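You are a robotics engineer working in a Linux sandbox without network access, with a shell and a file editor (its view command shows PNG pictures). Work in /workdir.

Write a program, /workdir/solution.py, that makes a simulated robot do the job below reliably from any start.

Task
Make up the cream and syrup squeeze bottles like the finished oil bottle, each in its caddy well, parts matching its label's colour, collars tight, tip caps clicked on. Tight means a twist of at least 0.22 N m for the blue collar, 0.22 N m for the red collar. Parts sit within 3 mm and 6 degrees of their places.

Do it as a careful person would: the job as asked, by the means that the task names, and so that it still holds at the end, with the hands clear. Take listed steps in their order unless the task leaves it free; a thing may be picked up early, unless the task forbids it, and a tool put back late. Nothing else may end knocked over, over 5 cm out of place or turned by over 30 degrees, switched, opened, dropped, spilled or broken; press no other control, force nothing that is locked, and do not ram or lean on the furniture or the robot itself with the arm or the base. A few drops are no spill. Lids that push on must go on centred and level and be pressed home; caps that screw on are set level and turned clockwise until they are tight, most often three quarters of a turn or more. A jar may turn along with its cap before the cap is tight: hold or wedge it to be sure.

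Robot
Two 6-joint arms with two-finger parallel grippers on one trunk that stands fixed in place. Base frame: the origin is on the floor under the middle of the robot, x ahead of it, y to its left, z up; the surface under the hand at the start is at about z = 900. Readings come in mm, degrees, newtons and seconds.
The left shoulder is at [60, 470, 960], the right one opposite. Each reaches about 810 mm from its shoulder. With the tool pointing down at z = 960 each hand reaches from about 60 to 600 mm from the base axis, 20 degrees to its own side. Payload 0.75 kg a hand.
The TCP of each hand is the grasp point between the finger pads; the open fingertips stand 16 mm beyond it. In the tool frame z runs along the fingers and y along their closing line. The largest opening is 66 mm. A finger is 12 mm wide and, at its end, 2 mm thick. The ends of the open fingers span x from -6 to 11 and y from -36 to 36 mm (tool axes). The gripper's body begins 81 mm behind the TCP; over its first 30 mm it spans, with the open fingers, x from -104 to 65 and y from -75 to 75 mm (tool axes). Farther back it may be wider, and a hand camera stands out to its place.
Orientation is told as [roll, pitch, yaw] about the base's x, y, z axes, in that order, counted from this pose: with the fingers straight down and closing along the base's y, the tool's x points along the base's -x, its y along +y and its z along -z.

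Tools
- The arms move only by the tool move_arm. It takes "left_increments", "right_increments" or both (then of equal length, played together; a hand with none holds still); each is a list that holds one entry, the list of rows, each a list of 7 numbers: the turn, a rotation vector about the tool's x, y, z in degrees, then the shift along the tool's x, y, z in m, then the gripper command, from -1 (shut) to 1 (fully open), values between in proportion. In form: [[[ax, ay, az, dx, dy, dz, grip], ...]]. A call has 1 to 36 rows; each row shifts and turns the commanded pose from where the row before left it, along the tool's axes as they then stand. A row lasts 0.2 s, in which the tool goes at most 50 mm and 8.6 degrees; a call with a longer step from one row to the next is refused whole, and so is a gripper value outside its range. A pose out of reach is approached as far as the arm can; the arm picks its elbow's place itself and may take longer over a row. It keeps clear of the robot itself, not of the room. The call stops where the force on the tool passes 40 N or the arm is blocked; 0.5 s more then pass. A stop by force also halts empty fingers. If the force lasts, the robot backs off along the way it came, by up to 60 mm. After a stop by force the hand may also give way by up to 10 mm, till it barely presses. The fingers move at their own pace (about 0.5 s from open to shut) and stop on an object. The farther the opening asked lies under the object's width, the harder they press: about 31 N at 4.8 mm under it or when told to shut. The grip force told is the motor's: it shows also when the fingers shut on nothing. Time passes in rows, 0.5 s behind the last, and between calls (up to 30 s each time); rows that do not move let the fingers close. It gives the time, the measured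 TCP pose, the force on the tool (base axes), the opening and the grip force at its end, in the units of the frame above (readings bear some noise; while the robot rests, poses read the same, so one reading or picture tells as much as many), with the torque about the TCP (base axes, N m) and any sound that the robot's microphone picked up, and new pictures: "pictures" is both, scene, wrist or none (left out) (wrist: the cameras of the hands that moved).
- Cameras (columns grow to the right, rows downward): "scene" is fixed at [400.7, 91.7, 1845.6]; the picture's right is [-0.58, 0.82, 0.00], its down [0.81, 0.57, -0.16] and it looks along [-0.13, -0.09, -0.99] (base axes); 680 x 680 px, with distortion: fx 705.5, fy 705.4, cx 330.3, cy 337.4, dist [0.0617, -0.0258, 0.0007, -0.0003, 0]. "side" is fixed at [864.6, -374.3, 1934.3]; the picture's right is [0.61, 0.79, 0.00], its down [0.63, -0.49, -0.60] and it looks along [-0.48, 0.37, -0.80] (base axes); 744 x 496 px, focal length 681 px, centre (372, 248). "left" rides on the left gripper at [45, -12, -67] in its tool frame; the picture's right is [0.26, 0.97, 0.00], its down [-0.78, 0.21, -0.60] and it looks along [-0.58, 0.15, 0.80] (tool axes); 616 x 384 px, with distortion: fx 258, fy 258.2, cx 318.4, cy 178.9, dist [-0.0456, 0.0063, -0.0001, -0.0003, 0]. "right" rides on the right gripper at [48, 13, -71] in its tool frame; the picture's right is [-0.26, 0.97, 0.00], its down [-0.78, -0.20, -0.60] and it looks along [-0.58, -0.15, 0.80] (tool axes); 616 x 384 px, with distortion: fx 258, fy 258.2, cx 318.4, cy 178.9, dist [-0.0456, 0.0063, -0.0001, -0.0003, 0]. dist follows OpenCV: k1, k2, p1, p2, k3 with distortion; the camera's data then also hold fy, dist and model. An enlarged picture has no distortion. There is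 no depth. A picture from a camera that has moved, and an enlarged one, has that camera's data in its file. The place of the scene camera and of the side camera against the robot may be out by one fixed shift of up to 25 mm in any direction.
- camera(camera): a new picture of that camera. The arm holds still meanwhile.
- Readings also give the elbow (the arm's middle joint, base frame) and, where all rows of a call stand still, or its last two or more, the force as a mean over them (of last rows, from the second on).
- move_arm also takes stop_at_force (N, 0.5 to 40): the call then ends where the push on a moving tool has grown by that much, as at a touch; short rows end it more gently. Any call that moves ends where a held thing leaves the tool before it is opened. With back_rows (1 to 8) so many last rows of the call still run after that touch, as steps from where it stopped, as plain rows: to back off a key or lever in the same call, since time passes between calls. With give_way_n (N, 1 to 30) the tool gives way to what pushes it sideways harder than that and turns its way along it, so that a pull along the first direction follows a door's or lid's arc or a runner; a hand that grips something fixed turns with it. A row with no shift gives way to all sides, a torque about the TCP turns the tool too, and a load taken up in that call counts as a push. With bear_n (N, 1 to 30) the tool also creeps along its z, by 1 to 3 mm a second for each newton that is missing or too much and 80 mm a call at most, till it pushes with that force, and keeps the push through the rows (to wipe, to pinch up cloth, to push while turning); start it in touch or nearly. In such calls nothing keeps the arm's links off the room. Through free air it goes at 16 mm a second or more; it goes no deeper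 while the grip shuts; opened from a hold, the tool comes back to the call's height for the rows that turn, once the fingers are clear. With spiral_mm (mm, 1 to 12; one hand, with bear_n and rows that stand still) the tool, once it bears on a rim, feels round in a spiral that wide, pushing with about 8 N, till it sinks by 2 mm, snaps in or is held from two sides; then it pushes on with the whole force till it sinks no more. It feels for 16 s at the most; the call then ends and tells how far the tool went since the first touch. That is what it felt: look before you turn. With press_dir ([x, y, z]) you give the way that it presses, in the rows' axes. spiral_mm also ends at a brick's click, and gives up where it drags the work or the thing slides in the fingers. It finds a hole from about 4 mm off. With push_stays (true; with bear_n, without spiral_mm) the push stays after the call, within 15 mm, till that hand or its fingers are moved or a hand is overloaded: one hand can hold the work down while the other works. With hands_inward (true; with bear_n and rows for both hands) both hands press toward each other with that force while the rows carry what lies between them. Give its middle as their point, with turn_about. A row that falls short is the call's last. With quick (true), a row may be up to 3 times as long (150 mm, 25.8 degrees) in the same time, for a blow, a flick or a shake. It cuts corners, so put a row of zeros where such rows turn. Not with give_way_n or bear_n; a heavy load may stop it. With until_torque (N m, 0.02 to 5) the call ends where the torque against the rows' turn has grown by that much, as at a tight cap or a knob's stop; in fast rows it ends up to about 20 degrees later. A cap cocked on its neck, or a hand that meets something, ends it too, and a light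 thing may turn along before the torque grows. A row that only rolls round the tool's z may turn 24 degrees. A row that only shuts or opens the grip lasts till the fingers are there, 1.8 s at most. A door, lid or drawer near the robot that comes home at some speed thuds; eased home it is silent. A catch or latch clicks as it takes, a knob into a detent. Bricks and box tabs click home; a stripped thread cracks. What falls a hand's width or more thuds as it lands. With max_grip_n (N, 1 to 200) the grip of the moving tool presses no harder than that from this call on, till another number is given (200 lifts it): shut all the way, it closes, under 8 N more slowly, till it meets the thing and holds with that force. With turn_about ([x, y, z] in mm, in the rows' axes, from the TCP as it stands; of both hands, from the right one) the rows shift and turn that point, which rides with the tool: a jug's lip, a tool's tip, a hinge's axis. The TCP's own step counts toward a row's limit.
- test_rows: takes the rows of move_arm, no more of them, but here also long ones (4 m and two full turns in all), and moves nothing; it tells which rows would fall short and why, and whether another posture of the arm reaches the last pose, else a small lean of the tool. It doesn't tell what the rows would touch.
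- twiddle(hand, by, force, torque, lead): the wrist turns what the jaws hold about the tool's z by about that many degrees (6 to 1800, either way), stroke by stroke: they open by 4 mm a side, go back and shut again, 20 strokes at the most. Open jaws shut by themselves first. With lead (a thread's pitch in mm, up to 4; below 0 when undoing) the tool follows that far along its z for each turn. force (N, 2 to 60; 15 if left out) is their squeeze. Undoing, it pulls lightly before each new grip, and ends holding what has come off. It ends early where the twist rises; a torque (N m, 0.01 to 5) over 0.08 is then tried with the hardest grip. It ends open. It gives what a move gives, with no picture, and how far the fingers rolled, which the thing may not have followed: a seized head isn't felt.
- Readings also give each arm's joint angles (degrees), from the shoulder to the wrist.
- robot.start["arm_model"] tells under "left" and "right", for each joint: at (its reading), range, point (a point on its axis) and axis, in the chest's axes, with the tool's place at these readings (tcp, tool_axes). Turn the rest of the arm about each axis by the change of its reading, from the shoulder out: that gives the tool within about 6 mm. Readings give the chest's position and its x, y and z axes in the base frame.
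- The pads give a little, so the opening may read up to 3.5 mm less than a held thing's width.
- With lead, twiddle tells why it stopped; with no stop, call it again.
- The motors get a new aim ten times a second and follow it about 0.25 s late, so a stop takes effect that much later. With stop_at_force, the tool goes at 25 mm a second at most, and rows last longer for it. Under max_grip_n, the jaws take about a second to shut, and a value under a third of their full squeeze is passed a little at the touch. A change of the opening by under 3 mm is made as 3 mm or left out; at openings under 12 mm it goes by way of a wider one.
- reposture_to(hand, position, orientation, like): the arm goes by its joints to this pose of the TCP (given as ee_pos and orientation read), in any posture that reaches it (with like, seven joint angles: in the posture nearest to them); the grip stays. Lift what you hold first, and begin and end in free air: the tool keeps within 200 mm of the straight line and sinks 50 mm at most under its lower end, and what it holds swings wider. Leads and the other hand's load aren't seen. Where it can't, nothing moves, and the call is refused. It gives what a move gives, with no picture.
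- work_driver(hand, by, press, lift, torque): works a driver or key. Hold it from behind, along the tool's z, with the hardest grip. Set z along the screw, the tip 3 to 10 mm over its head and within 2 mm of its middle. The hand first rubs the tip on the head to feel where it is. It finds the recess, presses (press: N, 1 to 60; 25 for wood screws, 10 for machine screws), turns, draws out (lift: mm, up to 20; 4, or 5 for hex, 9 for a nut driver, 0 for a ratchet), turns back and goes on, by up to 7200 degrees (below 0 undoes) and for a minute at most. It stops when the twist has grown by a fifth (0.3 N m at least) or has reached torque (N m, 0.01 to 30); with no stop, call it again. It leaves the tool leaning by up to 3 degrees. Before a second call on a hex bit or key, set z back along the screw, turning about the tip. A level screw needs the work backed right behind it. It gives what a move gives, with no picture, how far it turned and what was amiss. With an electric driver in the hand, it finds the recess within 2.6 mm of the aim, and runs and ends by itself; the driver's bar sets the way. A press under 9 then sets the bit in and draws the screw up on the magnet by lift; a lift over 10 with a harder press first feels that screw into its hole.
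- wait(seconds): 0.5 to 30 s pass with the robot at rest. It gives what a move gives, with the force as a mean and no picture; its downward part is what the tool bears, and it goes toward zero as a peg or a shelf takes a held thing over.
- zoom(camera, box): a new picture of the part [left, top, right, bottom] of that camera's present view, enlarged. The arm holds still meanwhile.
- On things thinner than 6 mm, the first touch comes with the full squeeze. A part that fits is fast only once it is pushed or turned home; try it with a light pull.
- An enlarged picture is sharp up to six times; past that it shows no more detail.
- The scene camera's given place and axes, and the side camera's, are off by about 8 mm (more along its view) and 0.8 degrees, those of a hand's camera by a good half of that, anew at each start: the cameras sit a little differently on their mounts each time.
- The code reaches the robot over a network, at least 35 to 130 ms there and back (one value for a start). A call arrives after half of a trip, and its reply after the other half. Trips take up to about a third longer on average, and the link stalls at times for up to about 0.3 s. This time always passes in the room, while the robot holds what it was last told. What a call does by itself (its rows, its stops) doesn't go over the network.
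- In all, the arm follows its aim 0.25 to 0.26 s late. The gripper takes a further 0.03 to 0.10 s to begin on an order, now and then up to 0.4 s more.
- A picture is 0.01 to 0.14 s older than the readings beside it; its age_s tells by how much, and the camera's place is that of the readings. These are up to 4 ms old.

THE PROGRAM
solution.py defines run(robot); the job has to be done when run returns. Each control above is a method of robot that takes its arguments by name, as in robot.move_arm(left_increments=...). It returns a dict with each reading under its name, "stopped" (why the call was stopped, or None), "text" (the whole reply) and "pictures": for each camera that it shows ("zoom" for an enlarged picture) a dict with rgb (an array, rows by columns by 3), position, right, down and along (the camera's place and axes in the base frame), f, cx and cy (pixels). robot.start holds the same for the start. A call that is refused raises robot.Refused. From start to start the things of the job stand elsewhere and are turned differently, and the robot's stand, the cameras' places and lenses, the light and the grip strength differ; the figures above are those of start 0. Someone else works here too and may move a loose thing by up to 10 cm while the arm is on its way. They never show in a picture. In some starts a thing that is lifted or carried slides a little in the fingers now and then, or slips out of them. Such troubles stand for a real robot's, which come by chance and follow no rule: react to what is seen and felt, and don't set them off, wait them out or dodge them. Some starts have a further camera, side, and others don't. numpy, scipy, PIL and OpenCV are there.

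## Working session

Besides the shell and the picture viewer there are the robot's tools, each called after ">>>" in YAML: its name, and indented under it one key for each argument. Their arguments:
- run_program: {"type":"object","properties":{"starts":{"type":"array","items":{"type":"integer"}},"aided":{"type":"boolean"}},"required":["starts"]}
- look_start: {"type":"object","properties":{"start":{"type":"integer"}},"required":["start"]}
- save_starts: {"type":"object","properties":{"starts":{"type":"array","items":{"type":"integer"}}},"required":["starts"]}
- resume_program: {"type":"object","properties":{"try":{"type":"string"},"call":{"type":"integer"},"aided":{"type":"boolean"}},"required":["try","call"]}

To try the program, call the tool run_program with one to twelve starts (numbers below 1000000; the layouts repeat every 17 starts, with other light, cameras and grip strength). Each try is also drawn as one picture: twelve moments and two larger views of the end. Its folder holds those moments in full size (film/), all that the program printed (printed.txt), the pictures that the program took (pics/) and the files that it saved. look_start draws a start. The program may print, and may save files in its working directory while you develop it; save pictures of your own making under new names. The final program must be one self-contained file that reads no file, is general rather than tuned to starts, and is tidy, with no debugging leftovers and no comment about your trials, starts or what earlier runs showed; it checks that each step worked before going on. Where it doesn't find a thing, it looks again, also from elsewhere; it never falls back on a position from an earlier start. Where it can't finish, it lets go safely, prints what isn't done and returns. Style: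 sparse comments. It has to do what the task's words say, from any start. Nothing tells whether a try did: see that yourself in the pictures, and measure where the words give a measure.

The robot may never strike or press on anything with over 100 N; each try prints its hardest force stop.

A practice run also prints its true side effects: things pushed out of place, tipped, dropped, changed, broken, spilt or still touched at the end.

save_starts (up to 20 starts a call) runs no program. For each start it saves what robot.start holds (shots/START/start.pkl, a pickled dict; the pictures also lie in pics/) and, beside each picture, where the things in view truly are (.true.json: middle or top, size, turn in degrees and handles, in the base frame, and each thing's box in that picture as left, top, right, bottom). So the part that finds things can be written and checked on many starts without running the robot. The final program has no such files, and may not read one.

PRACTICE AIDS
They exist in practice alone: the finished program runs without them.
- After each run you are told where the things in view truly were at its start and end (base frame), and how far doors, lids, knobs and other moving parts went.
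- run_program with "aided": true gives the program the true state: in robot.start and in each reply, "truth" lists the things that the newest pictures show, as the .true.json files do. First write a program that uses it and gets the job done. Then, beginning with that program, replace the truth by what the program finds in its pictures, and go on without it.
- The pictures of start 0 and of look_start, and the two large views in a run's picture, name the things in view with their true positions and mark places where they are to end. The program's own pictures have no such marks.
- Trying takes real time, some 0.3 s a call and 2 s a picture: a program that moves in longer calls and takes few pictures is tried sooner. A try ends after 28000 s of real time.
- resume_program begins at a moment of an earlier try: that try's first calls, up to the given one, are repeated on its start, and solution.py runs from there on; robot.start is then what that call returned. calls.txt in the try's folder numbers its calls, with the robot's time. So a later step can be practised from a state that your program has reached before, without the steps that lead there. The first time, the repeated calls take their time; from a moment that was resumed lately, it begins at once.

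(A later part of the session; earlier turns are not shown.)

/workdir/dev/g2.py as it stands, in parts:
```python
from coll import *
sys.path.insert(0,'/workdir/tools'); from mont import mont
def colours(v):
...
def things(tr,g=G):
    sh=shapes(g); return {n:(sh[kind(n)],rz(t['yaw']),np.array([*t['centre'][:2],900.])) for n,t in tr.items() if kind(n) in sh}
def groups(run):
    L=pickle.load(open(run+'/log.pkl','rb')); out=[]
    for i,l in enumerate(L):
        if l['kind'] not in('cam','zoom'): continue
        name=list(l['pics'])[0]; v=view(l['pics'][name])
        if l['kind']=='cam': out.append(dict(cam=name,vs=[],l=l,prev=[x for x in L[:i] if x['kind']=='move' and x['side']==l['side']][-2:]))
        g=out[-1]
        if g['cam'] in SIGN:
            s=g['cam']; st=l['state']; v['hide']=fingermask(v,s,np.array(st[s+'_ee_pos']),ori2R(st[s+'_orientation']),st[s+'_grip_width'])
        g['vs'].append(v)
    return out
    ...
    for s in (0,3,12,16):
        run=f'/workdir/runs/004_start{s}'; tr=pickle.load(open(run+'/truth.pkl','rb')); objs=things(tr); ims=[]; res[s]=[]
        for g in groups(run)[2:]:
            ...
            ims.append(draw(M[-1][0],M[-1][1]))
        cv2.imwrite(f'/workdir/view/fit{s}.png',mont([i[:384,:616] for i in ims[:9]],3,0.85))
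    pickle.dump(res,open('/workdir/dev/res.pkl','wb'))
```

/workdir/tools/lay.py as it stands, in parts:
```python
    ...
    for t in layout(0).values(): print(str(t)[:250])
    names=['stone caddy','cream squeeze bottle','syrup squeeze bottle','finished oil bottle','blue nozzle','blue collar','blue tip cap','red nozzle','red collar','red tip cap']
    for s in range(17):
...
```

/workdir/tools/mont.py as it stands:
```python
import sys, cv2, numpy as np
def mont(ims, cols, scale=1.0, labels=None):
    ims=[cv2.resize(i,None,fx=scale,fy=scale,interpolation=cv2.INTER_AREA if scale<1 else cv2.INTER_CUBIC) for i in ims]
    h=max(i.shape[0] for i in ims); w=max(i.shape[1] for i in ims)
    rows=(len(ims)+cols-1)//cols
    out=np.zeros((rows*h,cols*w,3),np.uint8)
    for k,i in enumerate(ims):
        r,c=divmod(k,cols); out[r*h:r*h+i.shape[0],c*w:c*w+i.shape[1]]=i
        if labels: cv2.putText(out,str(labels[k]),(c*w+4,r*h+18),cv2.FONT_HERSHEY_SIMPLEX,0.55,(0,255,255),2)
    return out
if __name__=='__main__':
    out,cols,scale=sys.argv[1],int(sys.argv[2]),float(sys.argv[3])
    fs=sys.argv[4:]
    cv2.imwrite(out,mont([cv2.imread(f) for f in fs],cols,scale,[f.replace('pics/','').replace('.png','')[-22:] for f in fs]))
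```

```bash
cd /workdir; df -h . | tail -1; python3 - <<'E'
import pickle,numpy as np
for s in (0,1,5,9,14):
    st=pickle.load(open(f'shots/{s}/start.pkl','rb'))
    print(s,st['chest position'],st['chest axes'],[ (j['point'],j['at']) for j in st['arm_model']['left']['joints'][:2]] if 'joints' in st['arm_model']['left'] else st['arm_model']['left'])
print({k:v for k,v in st['pictures']['left'].items() if k!='rgb'})
L=pickle.load(open('runs/004_start0/log.pkl','rb'))
for l in L[:24]: print(l['kind'],l['side'],l.get('tag'),list(l['pics'] or {}))
z=[l for l in L if l['kind']=='zoom'][-1]; print({k:v for k,v in z['pics']['zoom'].items() if k!='rgb'})
E
```

```text
/dev/vda        252G  2.1G   80G   3% /
0 [0.1, -0.0, 960.0] [[1.0, 0.0, 0.0], [0.0, 1.0, 0.0], [0.0, 0.0, 1.0]] {'at': [59.61, 8.81, 0.0, 66.24, 0.0, 105.49, 59.49], 'range': [[-175.0, 175.0], [-104.0, 70.0], [0.0, 0.0], [2.0, 178.0], [-175.0, 175.0], [-105.0, 126.0], [-175.0, 175.0]], 'point': [[60.0, 470.0, -48.0], [60.0, 470.0, 0.0], [60.0, 470.0, 0.0], [113.0, 379.6, 287.3], [210.8, 212.9, 338.9], [259.6, 129.6, 364.7], [259.1, 130.4, 260.0]], 'axis': [[0.0, 0.0, -1.0], [0.8626, 0.5059, 0.0], [0.0, 0.0, 0.0], [0.8626, 0.5059, 0.0], [-0.4888, 0.8334, -0.258], [0.8626, 0.5059, 0.0001], [0.0047, -0.0081, 1.0]], 'slides': [False, False, False, False, False, False, False], 'tcp': [258.8, 131.2, 165.0], 'tool_axes': [[-1.0, 0.0012, 0.0039], [0.0012, 1.0, 0.0081], [-0.0039, 0.0081, -1.0]]}
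1 [0.1, -0.1, 959.9] [[1.0, -0.0002, 0.0], [0.0002, 1.0, 0.0], [0.0, 0.0, 1.0]] {'at': [59.51, 8.29, 0.0, 67.25, 0.09, 105.06, 59.51], 'range': [[-175.0, 175.0], [-104.0, 70.0], [0.0, 0.0], [2.0, 178.0], [-175.0, 175.0], [-105.0, 126.0], [-175.0, 175.0]], 'point': [[60.0, 470.0, -48.0], [60.0, 470.0, 0.0], [60.0, 470.0, 0.0], [111.9, 381.9, 288.3], [210.1, 215.1, 338.2], [259.3, 131.6, 363.2], [258.6, 132.5, 258.4]], 'axis': [[0.0, 0.0, -1.0], [0.8617, 0.5074, 0.0], [0.0, 0.0, 0.0], [0.8617, 0.5074, 0.0], [-0.4913, 0.8344, -0.2497], [0.8619, 0.5071, -0.0015], [0.0066, -0.0083, 0.9999]], 'slides': [False, False, False, False, False, False, False], 'tcp': [258.0, 133.3, 163.4], 'tool_axes': [[-1.0, -0.0005, 0.0058], [-0.0005, 1.0, 0.0083], [-0.0058, 0.0083, -0.9999]]}
5 [-0.1, 0.1, 959.9] [[1.0, 0.0, 0.0], [0.0, 1.0, 0.0], [0.0, 0.0, 1.0]] {'at': [37.71, -3.62, 0.0, 81.73, 0.08, 102.41, 37.58], 'range': [[-175.0, 175.0], [-104.0, 70.0], [0.0, 0.0], [2.0, 178.0], [-175.0, 175.0], [-105.0, 126.0], [-175.0, 175.0]], 'point': [[60.0, 470.0, -48.0], [60.0, 470.0, 0.0], [60.0, 470.0, 0.0], [92.0, 445.2, 303.2], [246.9, 325.5, 344.4], [324.3, 265.7, 365.0], [323.5, 266.2, 260.3]], 'axis': [[0.0, 0.0, -1.0], [0.6116, 0.7911, 0.0], [0.0, 0.0, 0.0], [0.6116, 0.7911, 0.0], [-0.7742, 0.5985, -0.2061], [0.6118, 0.791, -0.0013], [0.0079, -0.0045, 1.0]], 'slides': [False, False, False, False, False, False, False], 'tcp': [322.8, 266.6, 165.3], 'tool_axes': [[-1.0, 0.0017, 0.0071], [0.0017, 1.0, 0.0045], [-0.0071, 0.0045, -1.0]]}
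9 [-0.2, -0.1, 960.1] [[1.0, -0.0002, 0.0], [0.0002, 1.0, 0.0], [0.0, 0.0, 1.0]] {'at': [59.68, 10.77, 0.0, 63.99, -0.04, 106.05, 59.41], 'range': [[-175.0, 175.0], [-104.0, 70.0], [0.0, 0.0], [2.0, 178.0], [-175.0, 175.0], [-105.0, 126.0], [-175.0, 175.0]], 'point': [[60.0, 470.0, -48.0], [60.0, 470.0, 0.0], [60.0, 470.0, 0.0], [117.8, 371.1, 283.6], [215.3, 204.5, 336.1], [264.0, 121.3, 362.4], [263.3, 122.6, 257.7]], 'axis': [[0.0, 0.0, -1.0], [0.8632, 0.5049, 0.0], [0.0, 0.0, 0.0], [0.8632, 0.5049, 0.0], [-0.4871, 0.8329, -0.2628], [0.8631, 0.505, 0.0006], [0.0067, -0.0126, 0.9999]], 'slides': [False, False, False, False, False, False, False], 'tcp': [262.7, 123.8, 162.7], 'tool_axes': [[-1.0, 0.0036, 0.0059], [0.0037, 0.9999, 0.0126], [-0.0059, 0.0126, -0.9999]]}
14 [-0.1, -0.1, 959.9] [[1.0, 0.0, 0.0], [0.0, 1.0, 0.0], [0.0, 0.0, 1.0]] {'at': [-0.08, -2.94, 0.01, 81.61, -0.01, 101.8, -0.23], 'range': [[-175.0, 175.0], [-104.0, 70.0], [0.0, 0.0], [2.0, 178.0], [-175.0, 175.0], [-105.0, 126.0], [-175.0, 175.0]], 'point': [[60.0, 470.0, -48.1], [60.0, 470.0, 0.0], [60.0, 470.0, 0.0], [104.1, 470.1, 302.7], [300.2, 470.3, 342.0], [398.2, 470.5, 361.6], [397.4, 470.5, 256.9]], 'axis': [[0.0, 0.0, -1.0], [-0.0015, 1.0, 0.0], [0.0, 0.0, 0.0], [-0.0015, 1.0, 0.0], [-0.9805, -0.0014, -0.1966], [-0.0015, 1.0, 0.0002], [0.0081, -0.0002, 1.0]], 'slides': [False, False, False, False, False, False, False], 'tcp': [396.7, 470.5, 161.9], 'tool_axes': [[-1.0, 0.0017, 0.0073], [0.0017, 1.0, 0.0002], [-0.0073, 0.0002, -1.0]]}
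{'position': array([ 349.2,  457.8, 1193.6]), 'right': array([-0.2543,  0.9671,  0.0026]), 'down': array([0.7803, 0.2036, 0.5913]), 'along': array([ 0.5713,  0.1524, -0.8064]), 'f': 258.0, 'cx': 318.4, 'cy': 178.9, 'fy': 258.2, 'dist': array([-0.0456,  0.0063, -0.0001, -0.0003,  0.    ]), 'model': 'radial', 'age_s': 0.029}
move left None []
move left None []
move right None []
move right None []
cam left  ['scene']
cam left  ['side']
cam left  ['scene']
zoom left stone caddy ['zoom']
zoom left cream squeeze bottle ['zoom']
zoom left syrup squeeze bottle ['zoom']
cam left  ['side']
zoom left stone caddy ['zoom']
zoom left cream squeeze bottle ['zoom']
zoom left syrup squeeze bottle ['zoom']
move left None []
move left None []
wait left None []
cam left pose ['left']
zoom left pose ['zoom']
move left None []
move left None []
move left None []
wait left None []
cam left pose ['left']
{'position': array([ 244.2,  -80.1, 1062.9]), 'right': array([-0.9425,  0.2851,  0.1746]), 'down': array([0.211 , 0.1023, 0.9721]), 'along': array([ 0.2593,  0.953 , -0.1565]), 'f': 497.5, 'cx': 329.0, 'cy': 358.5, 'age_s': 0.034}
```

```bash
cd /workdir; python3 - <<'E'
import sys; sys.path.insert(0,'dev')
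from g2 import *
ims=[]
for s,idx in ((0,(4,10)),(3,(7,30)),(12,(5,28))):
    gs=groups(f'runs/004_start{s}')
    for i in idx: ims.append(gs[i]['vs'][0]['img'][::-1,::-1,::-1])
cv2.imwrite('view/a.png',mont(ims,2))
E
```

```text
(no output)
```

View /workdir/view/a.png

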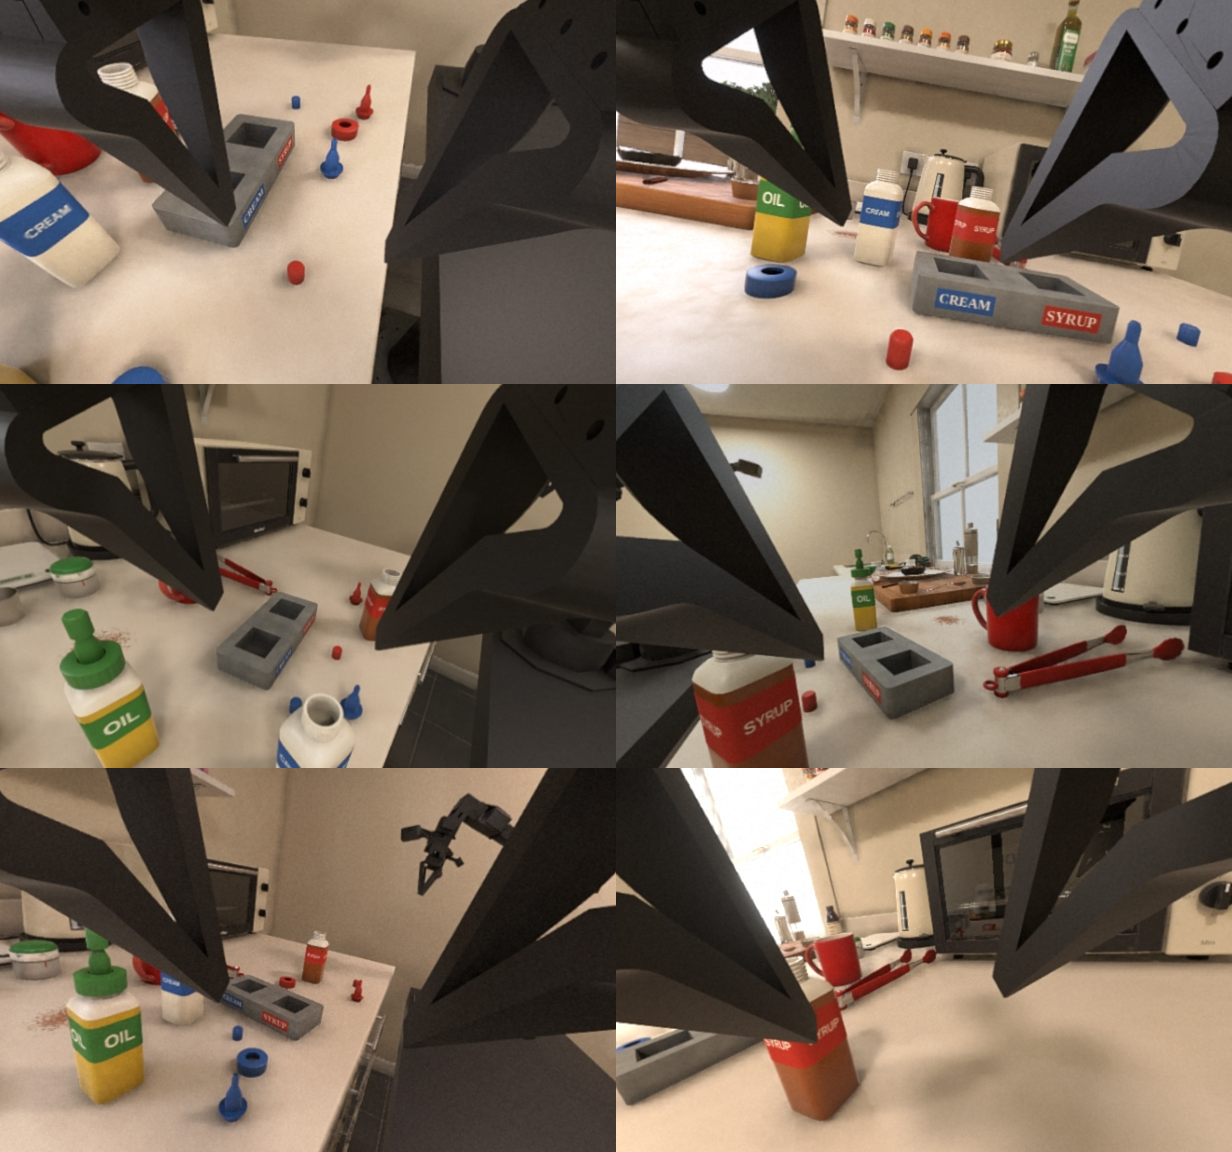

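```bash
mkdir -p /workdir/parts; cd /workdir/parts; cat > a_geometry.py <<'E'
"""Makes up the cream and syrup squeeze bottles in their caddy wells.

Units are mm, degrees and newtons; poses are 4 x 4 matrices. One Kalman filter holds the errors of
the arms and cameras and the places of the things, and is corrected by their outlines in pictures.
"""
import itertools
from types import SimpleNamespace

import cv2
import numpy as np
from scipy.spatial.transform import Rotation

inv, norm = np.linalg.inv, np.linalg.norm

TABLE = 900.0
SIGN = {'left': -1, 'right': 1}
PLAIN, RED, BLUE, GREEN, DARK = range(5)


# ---------------------------------------------------------------- geometry

def shift(x=0.0, y=0.0, z=0.0):
    pose = np.eye(4)
    pose[:3, 3] = x, y, z
    return pose


def turn(axis, angle):
    i, j = {'x': (1, 2), 'y': (2, 0), 'z': (0, 1)}[axis]
    pose = np.eye(4)
    pose[i, i] = pose[j, j] = np.cos(np.radians(angle))
    pose[j, i] = np.sin(np.radians(angle))
    pose[i, j] = -pose[j, i]
    return pose


def carry(pose, points):
    return points @ pose[:3, :3].T + pose[:3, 3]


def wrap(angle, period=360.0):
    return (angle + period / 2) % period - period / 2


def bearing(vector):
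    return np.degrees(np.arctan2(vector[1], vector[0]))


def lean(pose):
    return np.degrees(np.arccos(np.clip(pose[2, 2], -1, 1)))


def turn_between(a, b):
    return Rotation.from_matrix(a[:3, :3].T @ b[:3, :3]).as_rotvec(degrees=True)


def on_table(x, y, yaw=0.0):
    return shift(x, y, TABLE) @ turn('z', yaw)


def ring(z, half_x, half_y=None, corner=None, x=0.0, y=0.0):
    """A rounded rectangle at height z; a circle if only half_x is given."""
    half_y, corner = half_y or half_x, corner or half_x
    angles = np.radians(np.add.outer(np.arange(4) * 90, np.linspace(0, 90, 11)).ravel())
    quadrants = np.repeat([[1, 1], [-1, 1], [-1, -1], [1, -1]], 11, axis=0)
    flat = quadrants * [half_x - corner, half_y - corner] + corner * np.c_[np.cos(angles), np.sin(angles)]
    return np.c_[flat + [x, y], np.full(len(flat), z)]


class Shape:
    """A stack of rings. Painted sections bear the thing's colour; marks are rims of holes in its top."""

    def __init__(self, levels, painted=None, creases=(), marks=()):
        self.rings = np.array([ring(*level) for level in levels])
        self.marks = [ring(*mark) for mark in marks]
        self.creases = list(creases)
        low, high = self.rings[:-1], self.rings[1:]
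        normals = np.cross(np.roll(high, -1, 1) - low, high - np.roll(low, -1, 1))
        for j in range(1, normals.shape[1] + 1):
            j %= normals.shape[1]
            flat = norm(normals[:, j], axis=1) < 1e-6
            normals[flat, j] = normals[flat, j - 1]
        self.normals = normals / norm(normals, axis=2, keepdims=True)
        self.offsets = (self.normals * low).sum(2)
        solid = np.flatnonzero(high[:, 0, 2] > low[:, 0, 2])
        ends = np.tile([[0, 0, -1.0], [0, 0, 1.0]], (len(solid), 1, 1))
        self.planes = np.concatenate([self.normals[solid], ends], axis=1)
        self.limits = np.c_[self.offsets[solid], -low[solid, 0, 2], high[solid, 0, 2]]
        self.painted = np.array([painted is None or k in painted for k in solid])
        points = self.rings.reshape(-1, 3)
        self.middle = (points.min(0) + points.max(0)) / 2
        self.radius = norm(points - self.middle, axis=1).max()
        self.height = points[:, 2].max()

    def edges(self, eye):
        """End points of the silhouette, crease and mark segments as seen from eye."""
        count = self.rings.shape[1]
        faces = np.vstack([np.full(count, eye[2] < self.rings[0, 0, 2]), self.normals @ eye > self.offsets,
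                           np.full(count, eye[2] > self.height)])
        level = faces[1:] != faces[:-1]
        for k in self.creases:
            level[k] |= faces[k] | faces[k + 1]
        upright = faces[1:-1] != np.roll(faces[1:-1], 1, 1)
        marks = self.marks if eye[2] > self.height else []
        starts = [self.rings[level], self.rings[:-1][upright]] + marks
        ends = [np.roll(self.rings, -1, 1)[level], self.rings[1:][upright]] + [np.roll(m, -1, 0) for m in marks]
        return np.concatenate(starts), np.concatenate(ends)

    def cast(self, eye, rays, grow):
        """Distance along each unit ray to the shape (inf for a miss), and whether paint is hit."""
        depth, paint = np.full(len(rays), np.inf), np.zeros(len(rays), bool)
        near = norm(np.cross(self.middle - eye, rays), axis=1) < self.radius + grow
        if near.any():
            slope = np.einsum('nj,kfj->nkf', rays[near], self.planes, optimize=True) + 1e-12
            reach = (self.limits + grow - self.planes @ eye) / slope
            enter = np.where(slope < 0, reach, -np.inf).max(2)
            leave = np.where(slope > 0, reach, np.inf).min(2)
            hits = np.where((enter < leave) & (leave > 0), enter, np.inf)
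            depth[near], paint[near] = hits.min(1), self.painted[hits.argmin(1)]
        return depth, paint


def finger_shape(side, levels):
    return Shape([(z, (x1 - x0) / 2, (y1 - y0) / 2, 0.05, (x0 + x1) / 2, side * (y0 + y1) / 2)
                  for z, x0, x1, y0, y1 in levels])


WELL_X, CADDY_TOP = 48.0, 35.5
BODY = [(0, 20.9, 20.9, 8.0), (2.9, 23.57, 23.57, 9.5), (51.6, 23.57, 23.57, 9.5), (87.4, 23.57, 23.57, 9.5),
        (97.3, 23.3, 23.3, 9.5), (101.9, 21.8, 21.8, 12.9), (108.8, 15.2), (108.8, 14.3)]
SHAPES = {
    'caddy': Shape([(1.8, 91.9, 41.9, 6), (CADDY_TOP, 91.9, 41.9, 6)], painted=(), creases=[1],
                   marks=[(CADDY_TOP, 24.37, 24.37, 0.3, x) for x in (-WELL_X, WELL_X)]),
    'bottle': Shape(BODY + [(123.9, 14.3)], painted=[2], creases=[2, 3], marks=[(123.9, 12.0)]),
    'nozzle': Shape([(0, 9.9), (8.6, 9.9), (8.6, 14.08), (10.8, 14.08), (10.8, 8), (25.1, 8), (36.7, 3.34),
                     (46.4, 3.33), (49.7, 2.2)]),
    'collar': Shape([(0, 19.24), (15, 19.24), (15.8, 17.8)], marks=[(15.8, 9.08)]),
    'cap': Shape([(0, 7.4), (15.5, 7.4), (17.8, 6)]),
    'oil': Shape(BODY + [(113.2, 14.3), (113.2, 19.24), (128.2, 19.24), (129, 17.8), (129, 8), (140, 8),
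                         (151.8, 3.4), (151.8, 7.4), (167.3, 7.4), (169.6, 6)],
                 painted=[2, *range(8, 17)], creases=[2, 3]),
}
FINGER_TIP = [(-20, -14.48, 15.52, 3.49, 17.83), (16.1, -1.64, 8.22, -0.09, 1.99)]
FINGER_ROOT = [(-81, -30, 28, 0, 34), (-50, -28, 28, 1, 32), (-19, -15, 17, 2.5, 18.5)]
E
cat > b_model.py <<'E'


# ---------------------------------------------------------------- kinematics and state estimate

UPPER_ARM, ELBOW_OFFSET, FOREARM, HAND = 300.0, 59.55, 300.0, 200.0


def shoulder(side):
    return np.array([60.0, -470.0 * SIGN[side], 960.0])


def links(side, q):
    s = SIGN[side]
    return [turn('z', s * q[0]), turn('y', q[1]), shift(ELBOW_OFFSET, 0, UPPER_ARM) @ turn('y', q[2]),
            shift(z=FOREARM) @ turn('z', s * q[3]), turn('y', q[4]), turn('z', s * q[5])]


def forward(side, q):
    return np.linalg.multi_dot([shift(*shoulder(side)), *links(side, q), shift(z=HAND)])


def inverse(side, poses):
    """Joint angles for one pose or an array of them, with the arm stretched toward those out of reach."""
    wrist = poses[..., :3, 3] - HAND * poses[..., :3, 2] - shoulder(side)
    span, upper = norm(wrist, axis=-1), np.hypot(UPPER_ARM, ELBOW_OFFSET)
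    swing = np.arctan2(wrist[..., 1], wrist[..., 0])
    slope = np.arccos(wrist[..., 2] / span)
    a = np.arccos(np.clip((upper ** 2 + span ** 2 - FOREARM ** 2) / (2 * upper * span), -1, 1))
    b = np.arccos(np.clip((FOREARM ** 2 + span ** 2 - upper ** 2) / (2 * FOREARM * span), -1, 1))
    bend, s = np.arctan2(ELBOW_OFFSET, UPPER_ARM), SIGN[side]
    rest = Rotation.from_euler('ZY', np.stack([swing, slope + b], -1)).inv().as_matrix() @ poses[..., :3, :3]
    return np.degrees(np.stack([
        s * swing, slope - a - bend, a + b + bend, s * np.arctan2(rest[..., 1, 2], rest[..., 0, 2]),
        np.arccos(np.clip(rest[..., 2, 2], -1, 1)), s * np.arctan2(rest[..., 2, 1], -rest[..., 2, 0])], -1))


def variance(spread):
    return np.diag(np.r_[np.radians(spread[:3]), spread[3:]] ** 2)


class Model:
    """A tree of frames, each with a nominal pose in its parent and a small estimated error."""

    WOBBLE = (0.12, 0.12, 0.12, 0.4, 0.4, 0.4)

    def __init__(self):
        self.parent, self.nominal, self.slot, self.things, self.joints = {}, {}, {}, {}, {}
        self.x, self.P = np.zeros(0), np.zeros((0, 0))

    def put(self, name, parent, nominal, spread):
        """Places a frame anew; spread is the standard error of its three turns and three shifts."""
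        if name not in self.slot:
            self.slot[name] = slice(len(self.x), len(self.x) + 6)
            self.x, self.P = np.pad(self.x, (0, 6)), np.pad(self.P, (0, 6))
        i = self.slot[name]
        self.parent[name], self.nominal[name] = parent, nominal
        self.x[i] = self.P[i] = self.P[:, i] = 0
        self.loosen(name, spread)

    def loosen(self, name, spread):
        i = self.slot[name]
        self.P[i, i] += variance(spread)

    def add_thing(self, name, parent, nominal, spread):
        colour, _, kind = name.rpartition(' ')
        self.things[name] = SHAPES[kind], {'red': RED, 'blue': BLUE, 'green': GREEN}.get(colour, PLAIN)
        self.put(name, parent, nominal, spread)

    def add_arm(self, side, mount):
        self.put(side + ' base', None, shift(*shoulder(side)), (0.5, 0.5, 0.1, 7, 4, 3))
        parent = side + ' base'
        for k, (axis, error) in enumerate(zip((2, 1, 1, 2, 1, 2), (0.7, 0.6, 0.6, 3.2, 2.5, 2.8))):
            spread = np.array([0.05, 0.05, 0.05, 0.5, 0.5, 0.5])
            spread[axis] = error
            self.put(f'{side} {k}', parent, np.eye(4), spread)
            parent = f'{side} {k}'
        self.put(side + ' tool', parent, shift(z=HAND), self.WOBBLE)
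        self.put(side, side + ' tool', mount, (0.5, 0.5, 0.5, 3.5, 3.5, 9))
        for sign in (-1, 1):
            for part, levels in (('finger', FINGER_TIP), ('knuckle', FINGER_ROOT)):
                name = f'{side} {part} {sign}'
                self.put(name, side + ' tool', np.eye(4), (0, 0, 0, 0.05, 0.15, 0.05))
                self.things[name] = finger_shape(sign, levels), DARK

    def set_arm(self, side, q, opening):
        """Poses an arm as read. What the joint errors leave unexplained fades as the arm moves on."""
        keep = np.exp(-norm(q - self.joints.get(side, q)) / 40)
        i = self.slot[side + ' tool']
        self.x[i] *= keep
        self.P[i] *= keep
        self.P[:, i] *= keep
        self.P[i, i] += (1 - keep ** 2) * variance(self.WOBBLE)
        self.joints[side] = q
        for k, link in enumerate(links(side, q)):
            self.nominal[f'{side} {k}'] = link
        for sign, part in itertools.product((-1, 1), ('finger', 'knuckle')):
            self.nominal[f'{side} {part} {sign}'] = shift(y=sign * opening / 2)

    def error(self, name):
        x = self.x[self.slot[name]]
        pose = shift(*x[3:])
        pose[:3, :3] = cv2.Rodrigues(x[:3])[0]
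        return pose

    def local(self, name):
        return self.nominal[name] @ self.error(name)

    def pose(self, name):
        return np.eye(4) if name is None else self.pose(self.parent[name]) @ self.local(name)

    def jacobian(self, name):
        """How the frame's twist about the origin depends on the state."""
        jacobian, pose = np.zeros((6, len(self.x))), self.pose(name)
        while name is not None:
            axes, before = pose[:3, :3], pose @ inv(self.error(name))
            jacobian[:, self.slot[name]] = np.block(
                [[axes, np.zeros((3, 3))], [np.cross(pose[:3, 3], axes.T).T, before[:3, :3]]])
            pose, name = before @ inv(self.nominal[name]), self.parent[name]
        return jacobian

    def tool_at(self, side, q):
        pose = self.pose(side + ' base')
        for k, link in enumerate(links(side, q)):
            pose = pose @ link @ self.error(f'{side} {k}')
        return pose @ self.local(side + ' tool')

    def joints_for(self, side, pose):
        """The joint readings at which the tool truly has this pose."""
        q = ideal = inverse(side, pose)
        for _ in range(4):
            q = q + ideal - inverse(side, self.tool_at(side, q))
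        return q
E
cat > c_vision.py <<'E'


# ---------------------------------------------------------------- vision

def ramp(value, low, high):
    return np.clip((value - low) / (high - low), 0, 1)


def picture_pose(picture):
    pose = shift(*picture['position'])
    pose[:3, :3] = Rotation.from_matrix(np.c_[picture['right'], picture['down'], picture['along']]).as_matrix()
    return pose


class View:
    """An undistorted picture with its colour maps; arm holds the joints and opening of a hand camera's arm."""

    def __init__(self, camera, picture, arm=None):
        self.camera, self.arm, self.f = camera, arm, picture['f']
        self.centre = np.array([picture['cx'], picture['cy']]) - 0.5
        self.image = picture['rgb'].astype(np.float32)
        self.size = np.array(self.image.shape[1::-1])
        if 'dist' in picture:
            ideal = np.array([[self.f, 0, self.centre[0]], [0, self.f, self.centre[1]], [0, 0, 1]])
            real = ideal.copy()
            real[1, 1] = picture.get('fy', self.f)
            grid = cv2.initUndistortRectifyMap(real, np.array(picture['dist'], float), None, ideal,
                                               tuple(map(int, self.size)), cv2.CV_32FC1)
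            self.image = cv2.remap(self.image, *grid, cv2.INTER_LINEAR, borderMode=cv2.BORDER_REPLICATE)
        log = np.log(cv2.GaussianBlur(self.image, (0, 0), 0.6) + 12)
        warm, cold, bright = log[..., 0] - log[..., 1], log[..., 2] - log[..., 1], log.max(2)
        self.maps = np.stack([
            log.mean(2),
            ramp(warm + 0.6 * cold, 0.15, 0.45) * ramp(warm, 0.3, 0.5),
            ramp(cold - warm, 0.05, 0.4) * ramp(cold, 0.03, 0.15),
            ramp(-warm, 0.03, 0.2) * ramp(-cold, 0.15, 0.4),
            ramp(np.percentile(bright, 85) - bright, 0.3, 1.0)]).astype(np.float32)

    def project(self, points):
        return points[..., :2] / points[..., 2:] * self.f + self.centre

    def rays(self, pixels):
        rays = np.c_[(pixels - self.centre) / self.f, np.ones(len(pixels))]
        return rays / norm(rays, axis=1, keepdims=True)

    def shows(self, pixels, margin=5):
        return ((pixels > margin) & (pixels < self.size - 1 - margin)).all(-1)

    def blurred(self, sigma):
        return np.stack([cv2.GaussianBlur(layer, (0, 0), sigma) for layer in self.maps])

    def contrast(self, maps, pixels, across, channel):
        """How well edges show at pixels: their colour on the inner side only, or any step for plain ones."""
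        def value(where):
            u, v = np.moveaxis(np.clip(np.rint(where), 0, self.size - 1).astype(int), -1, 0)
            return maps[channel, v, u]
        step = value(pixels - across) - value(pixels + across)
        return np.where(channel == PLAIN, np.minimum(abs(step) * 2, 0.5), step) * self.shows(pixels, 0)


def trace(bodies, rays, grow=0.0):
    """Depth and colour of the first body on each ray; bodies are (shape, colour, camera pose in the shape)."""
    depth, colours = np.full(len(rays), np.inf), np.zeros(len(rays), int)
    for shape, colour, camera in bodies:
        hit, paint = shape.cast(camera[:3, 3], rays @ camera[:3, :3].T, grow)
        nearer = hit < depth
        depth[nearer], colours[nearer] = hit[nearer], colour * paint[nearer]
    return depth, colours


def outline(view, body, others, count=110):
    """Points along a body's visible edges, with normals that point away from its colour."""
    shape, colour, camera = body
    starts, ends = (carry(inv(camera), points) for points in shape.edges(camera[:3, 3]))
    ahead = np.minimum(starts[:, 2], ends[:, 2]) > 15
    starts, ends = starts[ahead], ends[ahead]
    steps = view.project(ends) - view.project(starts)
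    lengths = np.r_[0, np.cumsum(np.minimum(norm(steps, axis=1), 600))]
    gap = np.clip(lengths[-1] / count, 2, 14)
    marks = np.arange(gap / 2, lengths[-1], gap)
    k = np.searchsorted(lengths, marks) - 1
    points = starts[k] + (ends - starts)[k] * ((marks - lengths[k]) / np.diff(lengths)[k])[:, None]
    pixels, normals = view.project(points), steps[k] @ [[0, 1], [-1, 0]] / norm(steps[k], axis=1, keepdims=True)
    rays, distance = view.rays(pixels), norm(points, axis=1)
    seen = view.shows(pixels)
    if seen.any():
        seen[seen] = trace([body], rays[seen], -0.15)[0] > distance[seen] - 0.3
        seen[seen] = trace(others, rays[seen], 0.25)[0] > distance[seen] - 1.5
    if seen.sum() < 6:
        return None
    points, pixels, normals = points[seen], pixels[seen], normals[seen]
    offset = normals * np.maximum(0.6, 0.4 * view.f / points[:, 2:])
    inner, outer = trace([body] + others, view.rays(np.r_[pixels - offset, pixels + offset]))[1].reshape(2, -1)
    normals[(outer == colour) & (inner != colour)] *= -1
    channel = np.where((inner == colour) != (outer == colour), colour, PLAIN)
    return SimpleNamespace(points=points, pixels=pixels, normals=normals, channel=channel,
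                           share=seen.mean(), scale=view.f / points[:, 2].mean())


def pixel_motion(view, camera, points):
    """How the pixels of points (camera frame) move with a twist of their body about the base's origin."""
    by_point = view.f / points[:, 2, None, None] * np.concatenate(
        [np.tile(np.eye(2), (len(points), 1, 1)), -points[:, :2, None] / points[:, 2, None, None]], axis=2)
    by_shift = by_point @ camera[:3, :3].T
    return np.concatenate([np.cross(carry(camera, points)[:, None], by_shift), by_shift], axis=2)


def find_edges(view, line, window):
    """Offset along each normal to the likeliest edge within the window, and whether there is one."""
    steps = np.arange(-window - 1.5, window + 1.51, 0.5)
    grid = line.pixels[:, None] + line.normals[:, None] * steps[:, None]
    along = line.normals @ [[0, 1], [-1, 0]]
    profile = sum(cv2.remap(view.image, (grid + k * along[:, None]).astype(np.float32), None, cv2.INTER_LINEAR,
                            borderMode=cv2.BORDER_REPLICATE) for k in (-1.2, 0, 1.2)) / 3
    slope = norm(profile[:, 4:] - profile[:, :-4], axis=2)
    before, here, after, steps = slope[:, :-2], slope[:, 1:-1], slope[:, 2:], steps[3:-3]
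    match = view.contrast(view.maps, grid[:, 3:-3], 2.5 * line.normals[:, None], line.channel[:, None])
    weight = np.where(line.channel[:, None] == PLAIN, 1, 0.2 + np.maximum(match, 0))
    score = ((here >= after) & (here > before)) * np.minimum(here, 70) * weight * np.exp(-(steps / window) ** 2)
    best = np.arange(len(score)), score.argmax(1)
    bend = np.minimum((before - 2 * here + after)[best], -1e-6)
    return steps[best[1]] + np.clip(0.25 * (before - after)[best] / bend, -0.5, 0.5), score[best] > 6


class Fit:
    """Fits the outlines of some things to one view, from coarse to fine, and corrects the model by them."""

    def __init__(self, model, view, names):
        self.model, self.view, self.names = model, view, list(names)
        if view.arm:
            model.set_arm(view.camera, *view.arm)
        self.prior, self.covariance, self.lines = model.x.copy(), model.P, {}
        self.random = np.random.default_rng(0)

    def draw(self):
        model, view = self.model, self.view
        camera, motion = model.pose(view.camera), model.jacobian(view.camera)
        bodies = visible_bodies(model, view)
        self.lines = {}
        for name in self.names:
            line = name in bodies and outline(view, bodies[name], [b for n, b in bodies.items() if n != name])
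            if line:
                line.motion = pixel_motion(view, camera, line.points) @ (model.jacobian(name) - motion)
                self.lines[name] = line
        return bool(self.lines)

    def stacked(self, field):
        return np.concatenate([getattr(line, field) for line in self.lines.values()])

    def solve(self, offsets, weights, tolerance):
        """One robust Gauss-Newton step that moves the outline points by offsets along their normals."""
        model = self.model
        rows = np.einsum('ni,nij->nj', self.stacked('normals'), self.stacked('motion'))
        wanted = offsets + rows @ (model.x - self.prior)
        misses = offsets
        for _ in range(4):
            weighted = rows.T * (weights / (1 + (misses / tolerance) ** 2) ** 2)
            self.covariance = np.linalg.solve(np.eye(len(model.x)) + model.P @ (weighted @ rows), model.P)
            change = self.covariance @ (weighted @ wanted)
            misses = wanted - rows @ change
        model.x = self.prior + change

    def modes(self):
        """The chief ways in which the outlines may be displaced, one standard error each."""
        motion = self.stacked('motion').reshape(-1, len(self.prior))
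        values, vectors = np.linalg.eigh(self.model.P)
        left, sizes, _ = np.linalg.svd(motion @ vectors * np.sqrt(np.maximum(values, 0)), full_matrices=False)
        return (left * sizes)[:, :7].T.reshape(7, -1, 2)

    def search(self, modes, spread):
        """Random search for the displacement under which the outlines show best."""
        pick = self.random.permutation(modes.shape[1])[:220]
        pixels, normals, channel = (self.stacked(field)[pick] for field in ('pixels', 'normals', 'channel'))
        mean, covariance = np.zeros(len(modes)), np.eye(len(modes)) * 1.5
        for count, blur in ((1500, spread / 3), (400, spread / 4), (400, spread / 6), (400, spread / 8)):
            blur = np.clip(blur, 0.8, 12)
            tries = self.random.multivariate_normal(mean, covariance, count)
            moved = pixels + np.tensordot(tries, modes[:, pick], 1)
            score = self.view.contrast(self.view.blurred(blur), moved, (0.7 + blur) * normals, channel).mean(1)
            best = tries[np.argsort(0.002 * (tries ** 2).sum(1) - score)[:20]]
            mean, covariance = best.mean(0), 1.3 * np.cov(best.T) + 0.003 * np.eye(len(modes))
        offsets = (np.tensordot(best[:5].mean(0), modes, 1) * self.stacked('normals')).sum(1)
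        self.solve(offsets, np.full(len(offsets), 4 / len(offsets) / blur ** 2 * 25), np.inf)

    def refine(self, window):
        offsets, weights = [], []
        for line in self.lines.values():
            offset, found = find_edges(self.view, line, window)
            close = found & (abs(offset) < max(0.9, 0.35 * line.scale))
            tinted = line.channel != PLAIN
            tint = self.view.contrast(self.view.maps, line.pixels, np.clip(line.scale, 1.5, 4) * line.normals,
                                      line.channel)
            line.quality = (close.sum() + 2 * (close & (tint > 0.3))[tinted].sum()) / (len(close) + 2 * tinted.sum())
            offsets.append(offset)
            weights.append(found * min(1, 25 / len(found)) / (0.35 ** 2 + (0.1 * line.scale) ** 2))
        self.solve(np.concatenate(offsets), np.concatenate(weights), max(1.0, window / 2))

    def run(self):
        """Returns, for each thing in view, the share of its outline that was found."""
        limit = np.inf
        while limit > 1.5 and self.draw():
            modes = self.modes()
            full = np.sqrt((modes ** 2).sum((0, 2)).mean())
            limit = min(limit, full)
            if limit > 1.5:
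                self.search(modes * limit / full, limit)
                limit /= 4
        for window in (4, 2.5, 2):
            if self.draw():
                self.refine(window)
        return {name: line.quality for name, line in self.lines.items()}

    def accept(self):
        self.model.P = (self.covariance + self.covariance.T) / 2

    def reject(self):
        self.model.x = self.prior


def visible_bodies(model, view):
    camera, bodies = model.pose(view.camera), {}
    for name, (shape, colour) in model.things.items():
        if colour != DARK or name.startswith(view.camera):
            pose = inv(model.pose(name)) @ camera
            middle = carry(inv(pose), shape.middle)
            if (abs(middle[:2]) < (middle[2] + 2 * shape.radius) * (abs(view.centre - view.size / 2) + view.size / 2)
                    / view.f + shape.radius).all():
                bodies[name] = shape, colour, pose
    return bodies
E
cat > /workdir/build.sh <<'E'
#!/bin/sh
cd /workdir && cat parts/[a-z]_*.py > dev/sol.py
E
chmod +x /workdir/build.sh; /workdir/build.sh; cd /workdir/dev
cat > dbg.py <<'E'
import os
os.environ.setdefault('OMP_NUM_THREADS','1'); os.environ.setdefault('OPENBLAS_NUM_THREADS','1')
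import sys,pickle,time,json
sys.path[:0]=['/workdir/dev','/workdir/tools']
import sol
from sol import *
from mont import mont
np.set_printoptions(precision=2,suppress=True,linewidth=170)
NAMES={'stone caddy':'caddy','cream squeeze bottle':'blue bottle','syrup squeeze bottle':'red bottle','finished oil bottle':'green oil'}
for c in('red','blue'): NAMES.update({c+' nozzle':c+' nozzle',c+' collar':c+' collar',c+' tip cap':c+' cap'})
def truths(tr):
    if isinstance(tr,dict): tr=tr.values()
    return {NAMES[t['name']]:t for t in tr if t['name'] in NAMES}
def paint(fit,scale=1,flip=None,text=''):
    v=fit.view; im=cv2.resize(np.clip(v.image,0,255).astype(np.uint8)[...,::-1].copy(),None,fx=scale,fy=scale,interpolation=cv2.INTER_CUBIC)
    for n,l in fit.lines.items():
        for u,ch in zip(l.pixels,l.channel): cv2.circle(im,tuple(np.round(((u+.5)*scale-.5)*16).astype(int)),14,(0,255,0) if ch else (255,0,255),-1,cv2.LINE_AA,4)
    flip=v.camera in SIGN if flip is None else flip
    if flip: im=im[::-1,::-1].copy()
    for n,l in fit.lines.items():
        u=l.pixels.mean(0); u=(v.size-u if flip else u)*scale
        if hasattr(l,'quality'): cv2.putText(im,'%.2f'%l.quality,tuple(u.astype(int)),0,0.45,(0,255,255),1,cv2.LINE_AA)
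    cv2.putText(im,text,(4,14),0,0.5,(255,255,255),1,cv2.LINE_AA)
    return im
def reading(r,side):
    T=shift(*r[side+'_ee_pos']); T[:3,:3]=Rotation.from_euler('xyz',r[side+'_orientation'],degrees=True).as_matrix()@np.diag([-1.,1,-1]); return T
E
cat > t1.py <<'E'
from dbg import *
for s in map(int,sys.argv[1:]):
    run=f'/workdir/runs/004_start{s}'; tr=truths(pickle.load(open(run+'/truth.pkl','rb'))); L=pickle.load(open(run+'/log.pkl','rb'))
    st=pickle.load(open(f'/workdir/shots/{s}/start.pkl','rb')); m=Model(); mount={}; rng=np.random.default_rng(1)
    for side in SIGN: mount[side]=inv(reading(st,side))@picture_pose(st['pictures'][side]); m.add_arm(side,mount[side])
    for c in('scene','side'): m.put(c,None,picture_pose(st['pictures'][c]),(.8,.8,.8,14,14,14))
    for n,t in tr.items(): m.add_thing(n,None,on_table(*(t['centre'][:2]+rng.normal(0,2,2)),t['yaw']),(0,0,3*(n.split()[-1] in('caddy','bottle','oil')),3,3,0))
    ims=[]
    for l in L:
        if l['kind'] not in('cam','zoom'): continue
        name,p=list(l['pics'].items())[0]
        if l['kind']=='cam': cam=name
        arm=(inverse(cam,picture_pose(p)@inv(mount[cam])),l['state'][cam+'_grip_width']) if cam in SIGN else None
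        t0=time.time(); v=View(cam,p,arm); f=Fit(m,v,tr); q=f.run(); f.accept()
        print(s,cam,l['kind'],'%.2fs'%(time.time()-t0),' '.join('%s:%.2f'%(n.split()[0][0]+n.split()[-1][:3],k) for n,k in q.items()),m.x[m.slot[cam+' tool']]*[57,57,57,1,1,1] if arm else '')
        if arm: ims.append(paint(f))
    for side in SIGN: print(side,[round(np.degrees(m.x[m.slot[f'{side} {k}']][a]),1) for k,a in enumerate((2,1,1,2,1,2))],m.x[m.slot[side]]*[57,57,57,1,1,1])
    print({n:(m.pose(n)[:2,3]-t['centre'][:2]).round(1).tolist() for n,t in tr.items()})
    cv2.imwrite(f'/workdir/view/fit{s}.png',mont(ims[:6],2))
E
python3 t1.py 0 | cut -c1-190 | (head -32; echo ...; tail -3)
```

```text
0 scene cam 1.56s ccad:0.94 bbot:0.59 bnoz:0.99 rbot:0.83 rnoz:0.96 bcol:0.84 bcap:1.00 rcol:0.94 rcap:1.00 goil:0.74 
0 side cam 1.41s ccad:0.99 bbot:0.93 bnoz:0.95 rbot:0.85 rnoz:0.96 bcol:0.76 bcap:1.00 rcol:1.00 rcap:1.00 goil:0.95 
0 scene cam 0.74s ccad:0.92 bbot:0.60 bnoz:0.98 rbot:0.87 rnoz:0.97 bcol:0.85 bcap:1.00 rcol:0.96 rcap:1.00 goil:0.74 
0 scene zoom 0.48s ccad:0.99 bnoz:1.00 rbot:0.94 
0 scene zoom 0.45s ccad:1.00 bbot:0.89 
0 scene zoom 0.38s ccad:1.00 rbot:0.93 
0 side cam 0.74s ccad:1.00 bbot:0.93 bnoz:0.95 rbot:0.86 rnoz:0.96 bcol:0.78 bcap:1.00 rcol:1.00 rcap:1.00 goil:0.95 
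0 side zoom 0.48s ccad:0.98 bnoz:0.79 rbot:0.85 rcol:0.90 
0 side zoom 0.55s ccad:1.00 bbot:0.86 rbot:0.97 goil:0.96 
0 side zoom 0.46s ccad:0.98 bbot:1.00 rbot:0.94 
0 left cam 1.63s ccad:0.90 bbot:0.98 bnoz:0.97 rnoz:0.95 bcol:0.82 bcap:0.93 rcol:1.00 rcap:1.00 [-0.    0.01  0.   -0.01 -0.   -0.02]
0 left zoom 0.32s ccad:0.93 bcol:0.33 rcap:1.00 [-0.    0.01  0.   -0.01 -0.01 -0.02]
0 left cam 0.88s ccad:0.87 bnoz:0.81 rbot:0.75 rnoz:0.98 bcap:0.97 rcol:1.00 [-0.01 -0.02  0.    0.06 -0.04  0.03]
0 left zoom 0.32s ccad:0.44 bnoz:0.84 rcol:1.00 [-0.01 -0.01  0.    0.05 -0.05  0.03]
0 left zoom 0.39s ccad:0.75 bnoz:0.84 bcap:1.00 rcol:0.99 [-0.01 -0.03 -0.01  0.06 -0.05  0.04]
0 left cam 0.86s ccad:0.90 bbot:0.94 bnoz:1.00 rbot:0.70 bcol:1.00 bcap:1.00 rcol:1.00 rcap:1.00 goil:0.80 [ 0.01  0.05 -0.01  0.06 -0.1  -0.08]
0 left zoom 0.56s ccad:1.00 bbot:0.97 bnoz:1.00 rbot:0.91 bcol:0.74 rcap:1.00 [-0.01  0.05 -0.01  0.06 -0.14 -0.04]
0 left cam 0.97s ccad:1.00 bbot:0.94 rbot:0.79 bcol:0.91 rcap:1.00 goil:0.88 [0.05 0.01 0.01 0.13 0.1  0.16]
0 left zoom 0.40s ccad:0.75 bbot:0.47 bcol:0.88 goil:0.90 [0.05 0.02 0.02 0.12 0.1  0.15]
0 left zoom 0.29s bcol:0.87 goil:1.00 [0.05 0.02 0.02 0.12 0.1  0.15]
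0 left cam 0.76s ccad:0.87 bnoz:0.86 rbot:0.76 rnoz:0.96 bcap:0.81 rcol:0.94 rcap:1.00 [-0.02 -0.    0.04 -0.01  0.05  0.24]
0 left zoom 0.49s ccad:0.71 bnoz:0.85 rnoz:0.91 bcap:0.83 rcol:0.89 rcap:1.00 [-0.03 -0.    0.04 -0.01  0.02  0.27]
0 left zoom 0.32s ccad:0.56 bnoz:1.00 rcap:1.00 [-0.03 -0.01  0.03 -0.    0.04  0.29]
0 left cam 0.67s ccad:0.94 bbot:0.91 bnoz:0.92 rbot:0.83 bcol:0.86 bcap:0.89 rcol:0.88 rcap:1.00 goil:0.33 [ 0.06  0.03 -0.04  0.06  0.1  -0.17]
0 left zoom 0.45s ccad:0.94 bbot:0.71 bnoz:0.97 rcol:0.67 rcap:1.00 [ 0.04  0.04 -0.04  0.07  0.05 -0.16]
0 left zoom 0.41s ccad:0.40 bbot:0.92 bcol:0.84 goil:0.59 [ 0.03  0.03 -0.03  0.08  0.05 -0.15]
0 left cam 0.80s ccad:0.83 bbot:0.92 bnoz:1.00 rbot:0.68 bcol:0.66 bcap:0.91 rcap:1.00 goil:0.96 [ 0.06  0.05 -0.01  0.11 -0.05  0.16]
0 left zoom 0.52s ccad:0.97 bbot:0.93 rbot:0.68 bcol:0.83 rcap:1.00 goil:0.92 [ 0.06  0.06 -0.    0.08 -0.04  0.15]
0 left zoom 0.34s ccad:0.98 bbot:1.00 rcap:1.00 [ 0.06  0.05 -0.    0.09 -0.05  0.16]
0 left cam 0.72s ccad:0.95 bbot:0.98 bnoz:0.86 rbot:0.77 bcol:0.98 bcap:0.93 rcol:1.00 rcap:1.00 goil:0.75 [-0.05 -0.01  0.   -0.04  0.13 -0.15]
0 left zoom 0.47s ccad:0.85 bbot:0.99 bcol:0.89 rcap:1.00 goil:0.82 [-0.05 -0.    0.01 -0.04  0.11 -0.18]
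0 left cam 0.52s ccad:0.97 bnoz:0.96 rbot:0.62 rnoz:0.97 bcap:0.94 rcol:1.00 rcap:1.00 [-0.01  0.01 -0.    0.12 -0.04 -0.24]
...
left [np.float64(-1.2), np.float64(0.2), np.float64(-0.1), np.float64(4.4), np.float64(0.7), np.float64(0.1)] [  0.16   0.01  -0.05   3.64  -2.23 -16.5 ]
right [np.float64(-0.4), np.float64(0.1), np.float64(0.3), np.float64(1.9), np.float64(0.4), np.float64(1.3)] [-0.36  0.32  0.45 -5.66  1.94  3.79]
{'caddy': [-0.1, 0.8], 'blue bottle': [-0.9, 1.5], 'blue nozzle': [-0.2, 0.7], 'red bottle': [-0.2, 0.8], 'red nozzle': [0.8, 0.5], 'blue collar': [-0.7, 0.8], 'blue cap': [0.4, 0.2], 'red c
```

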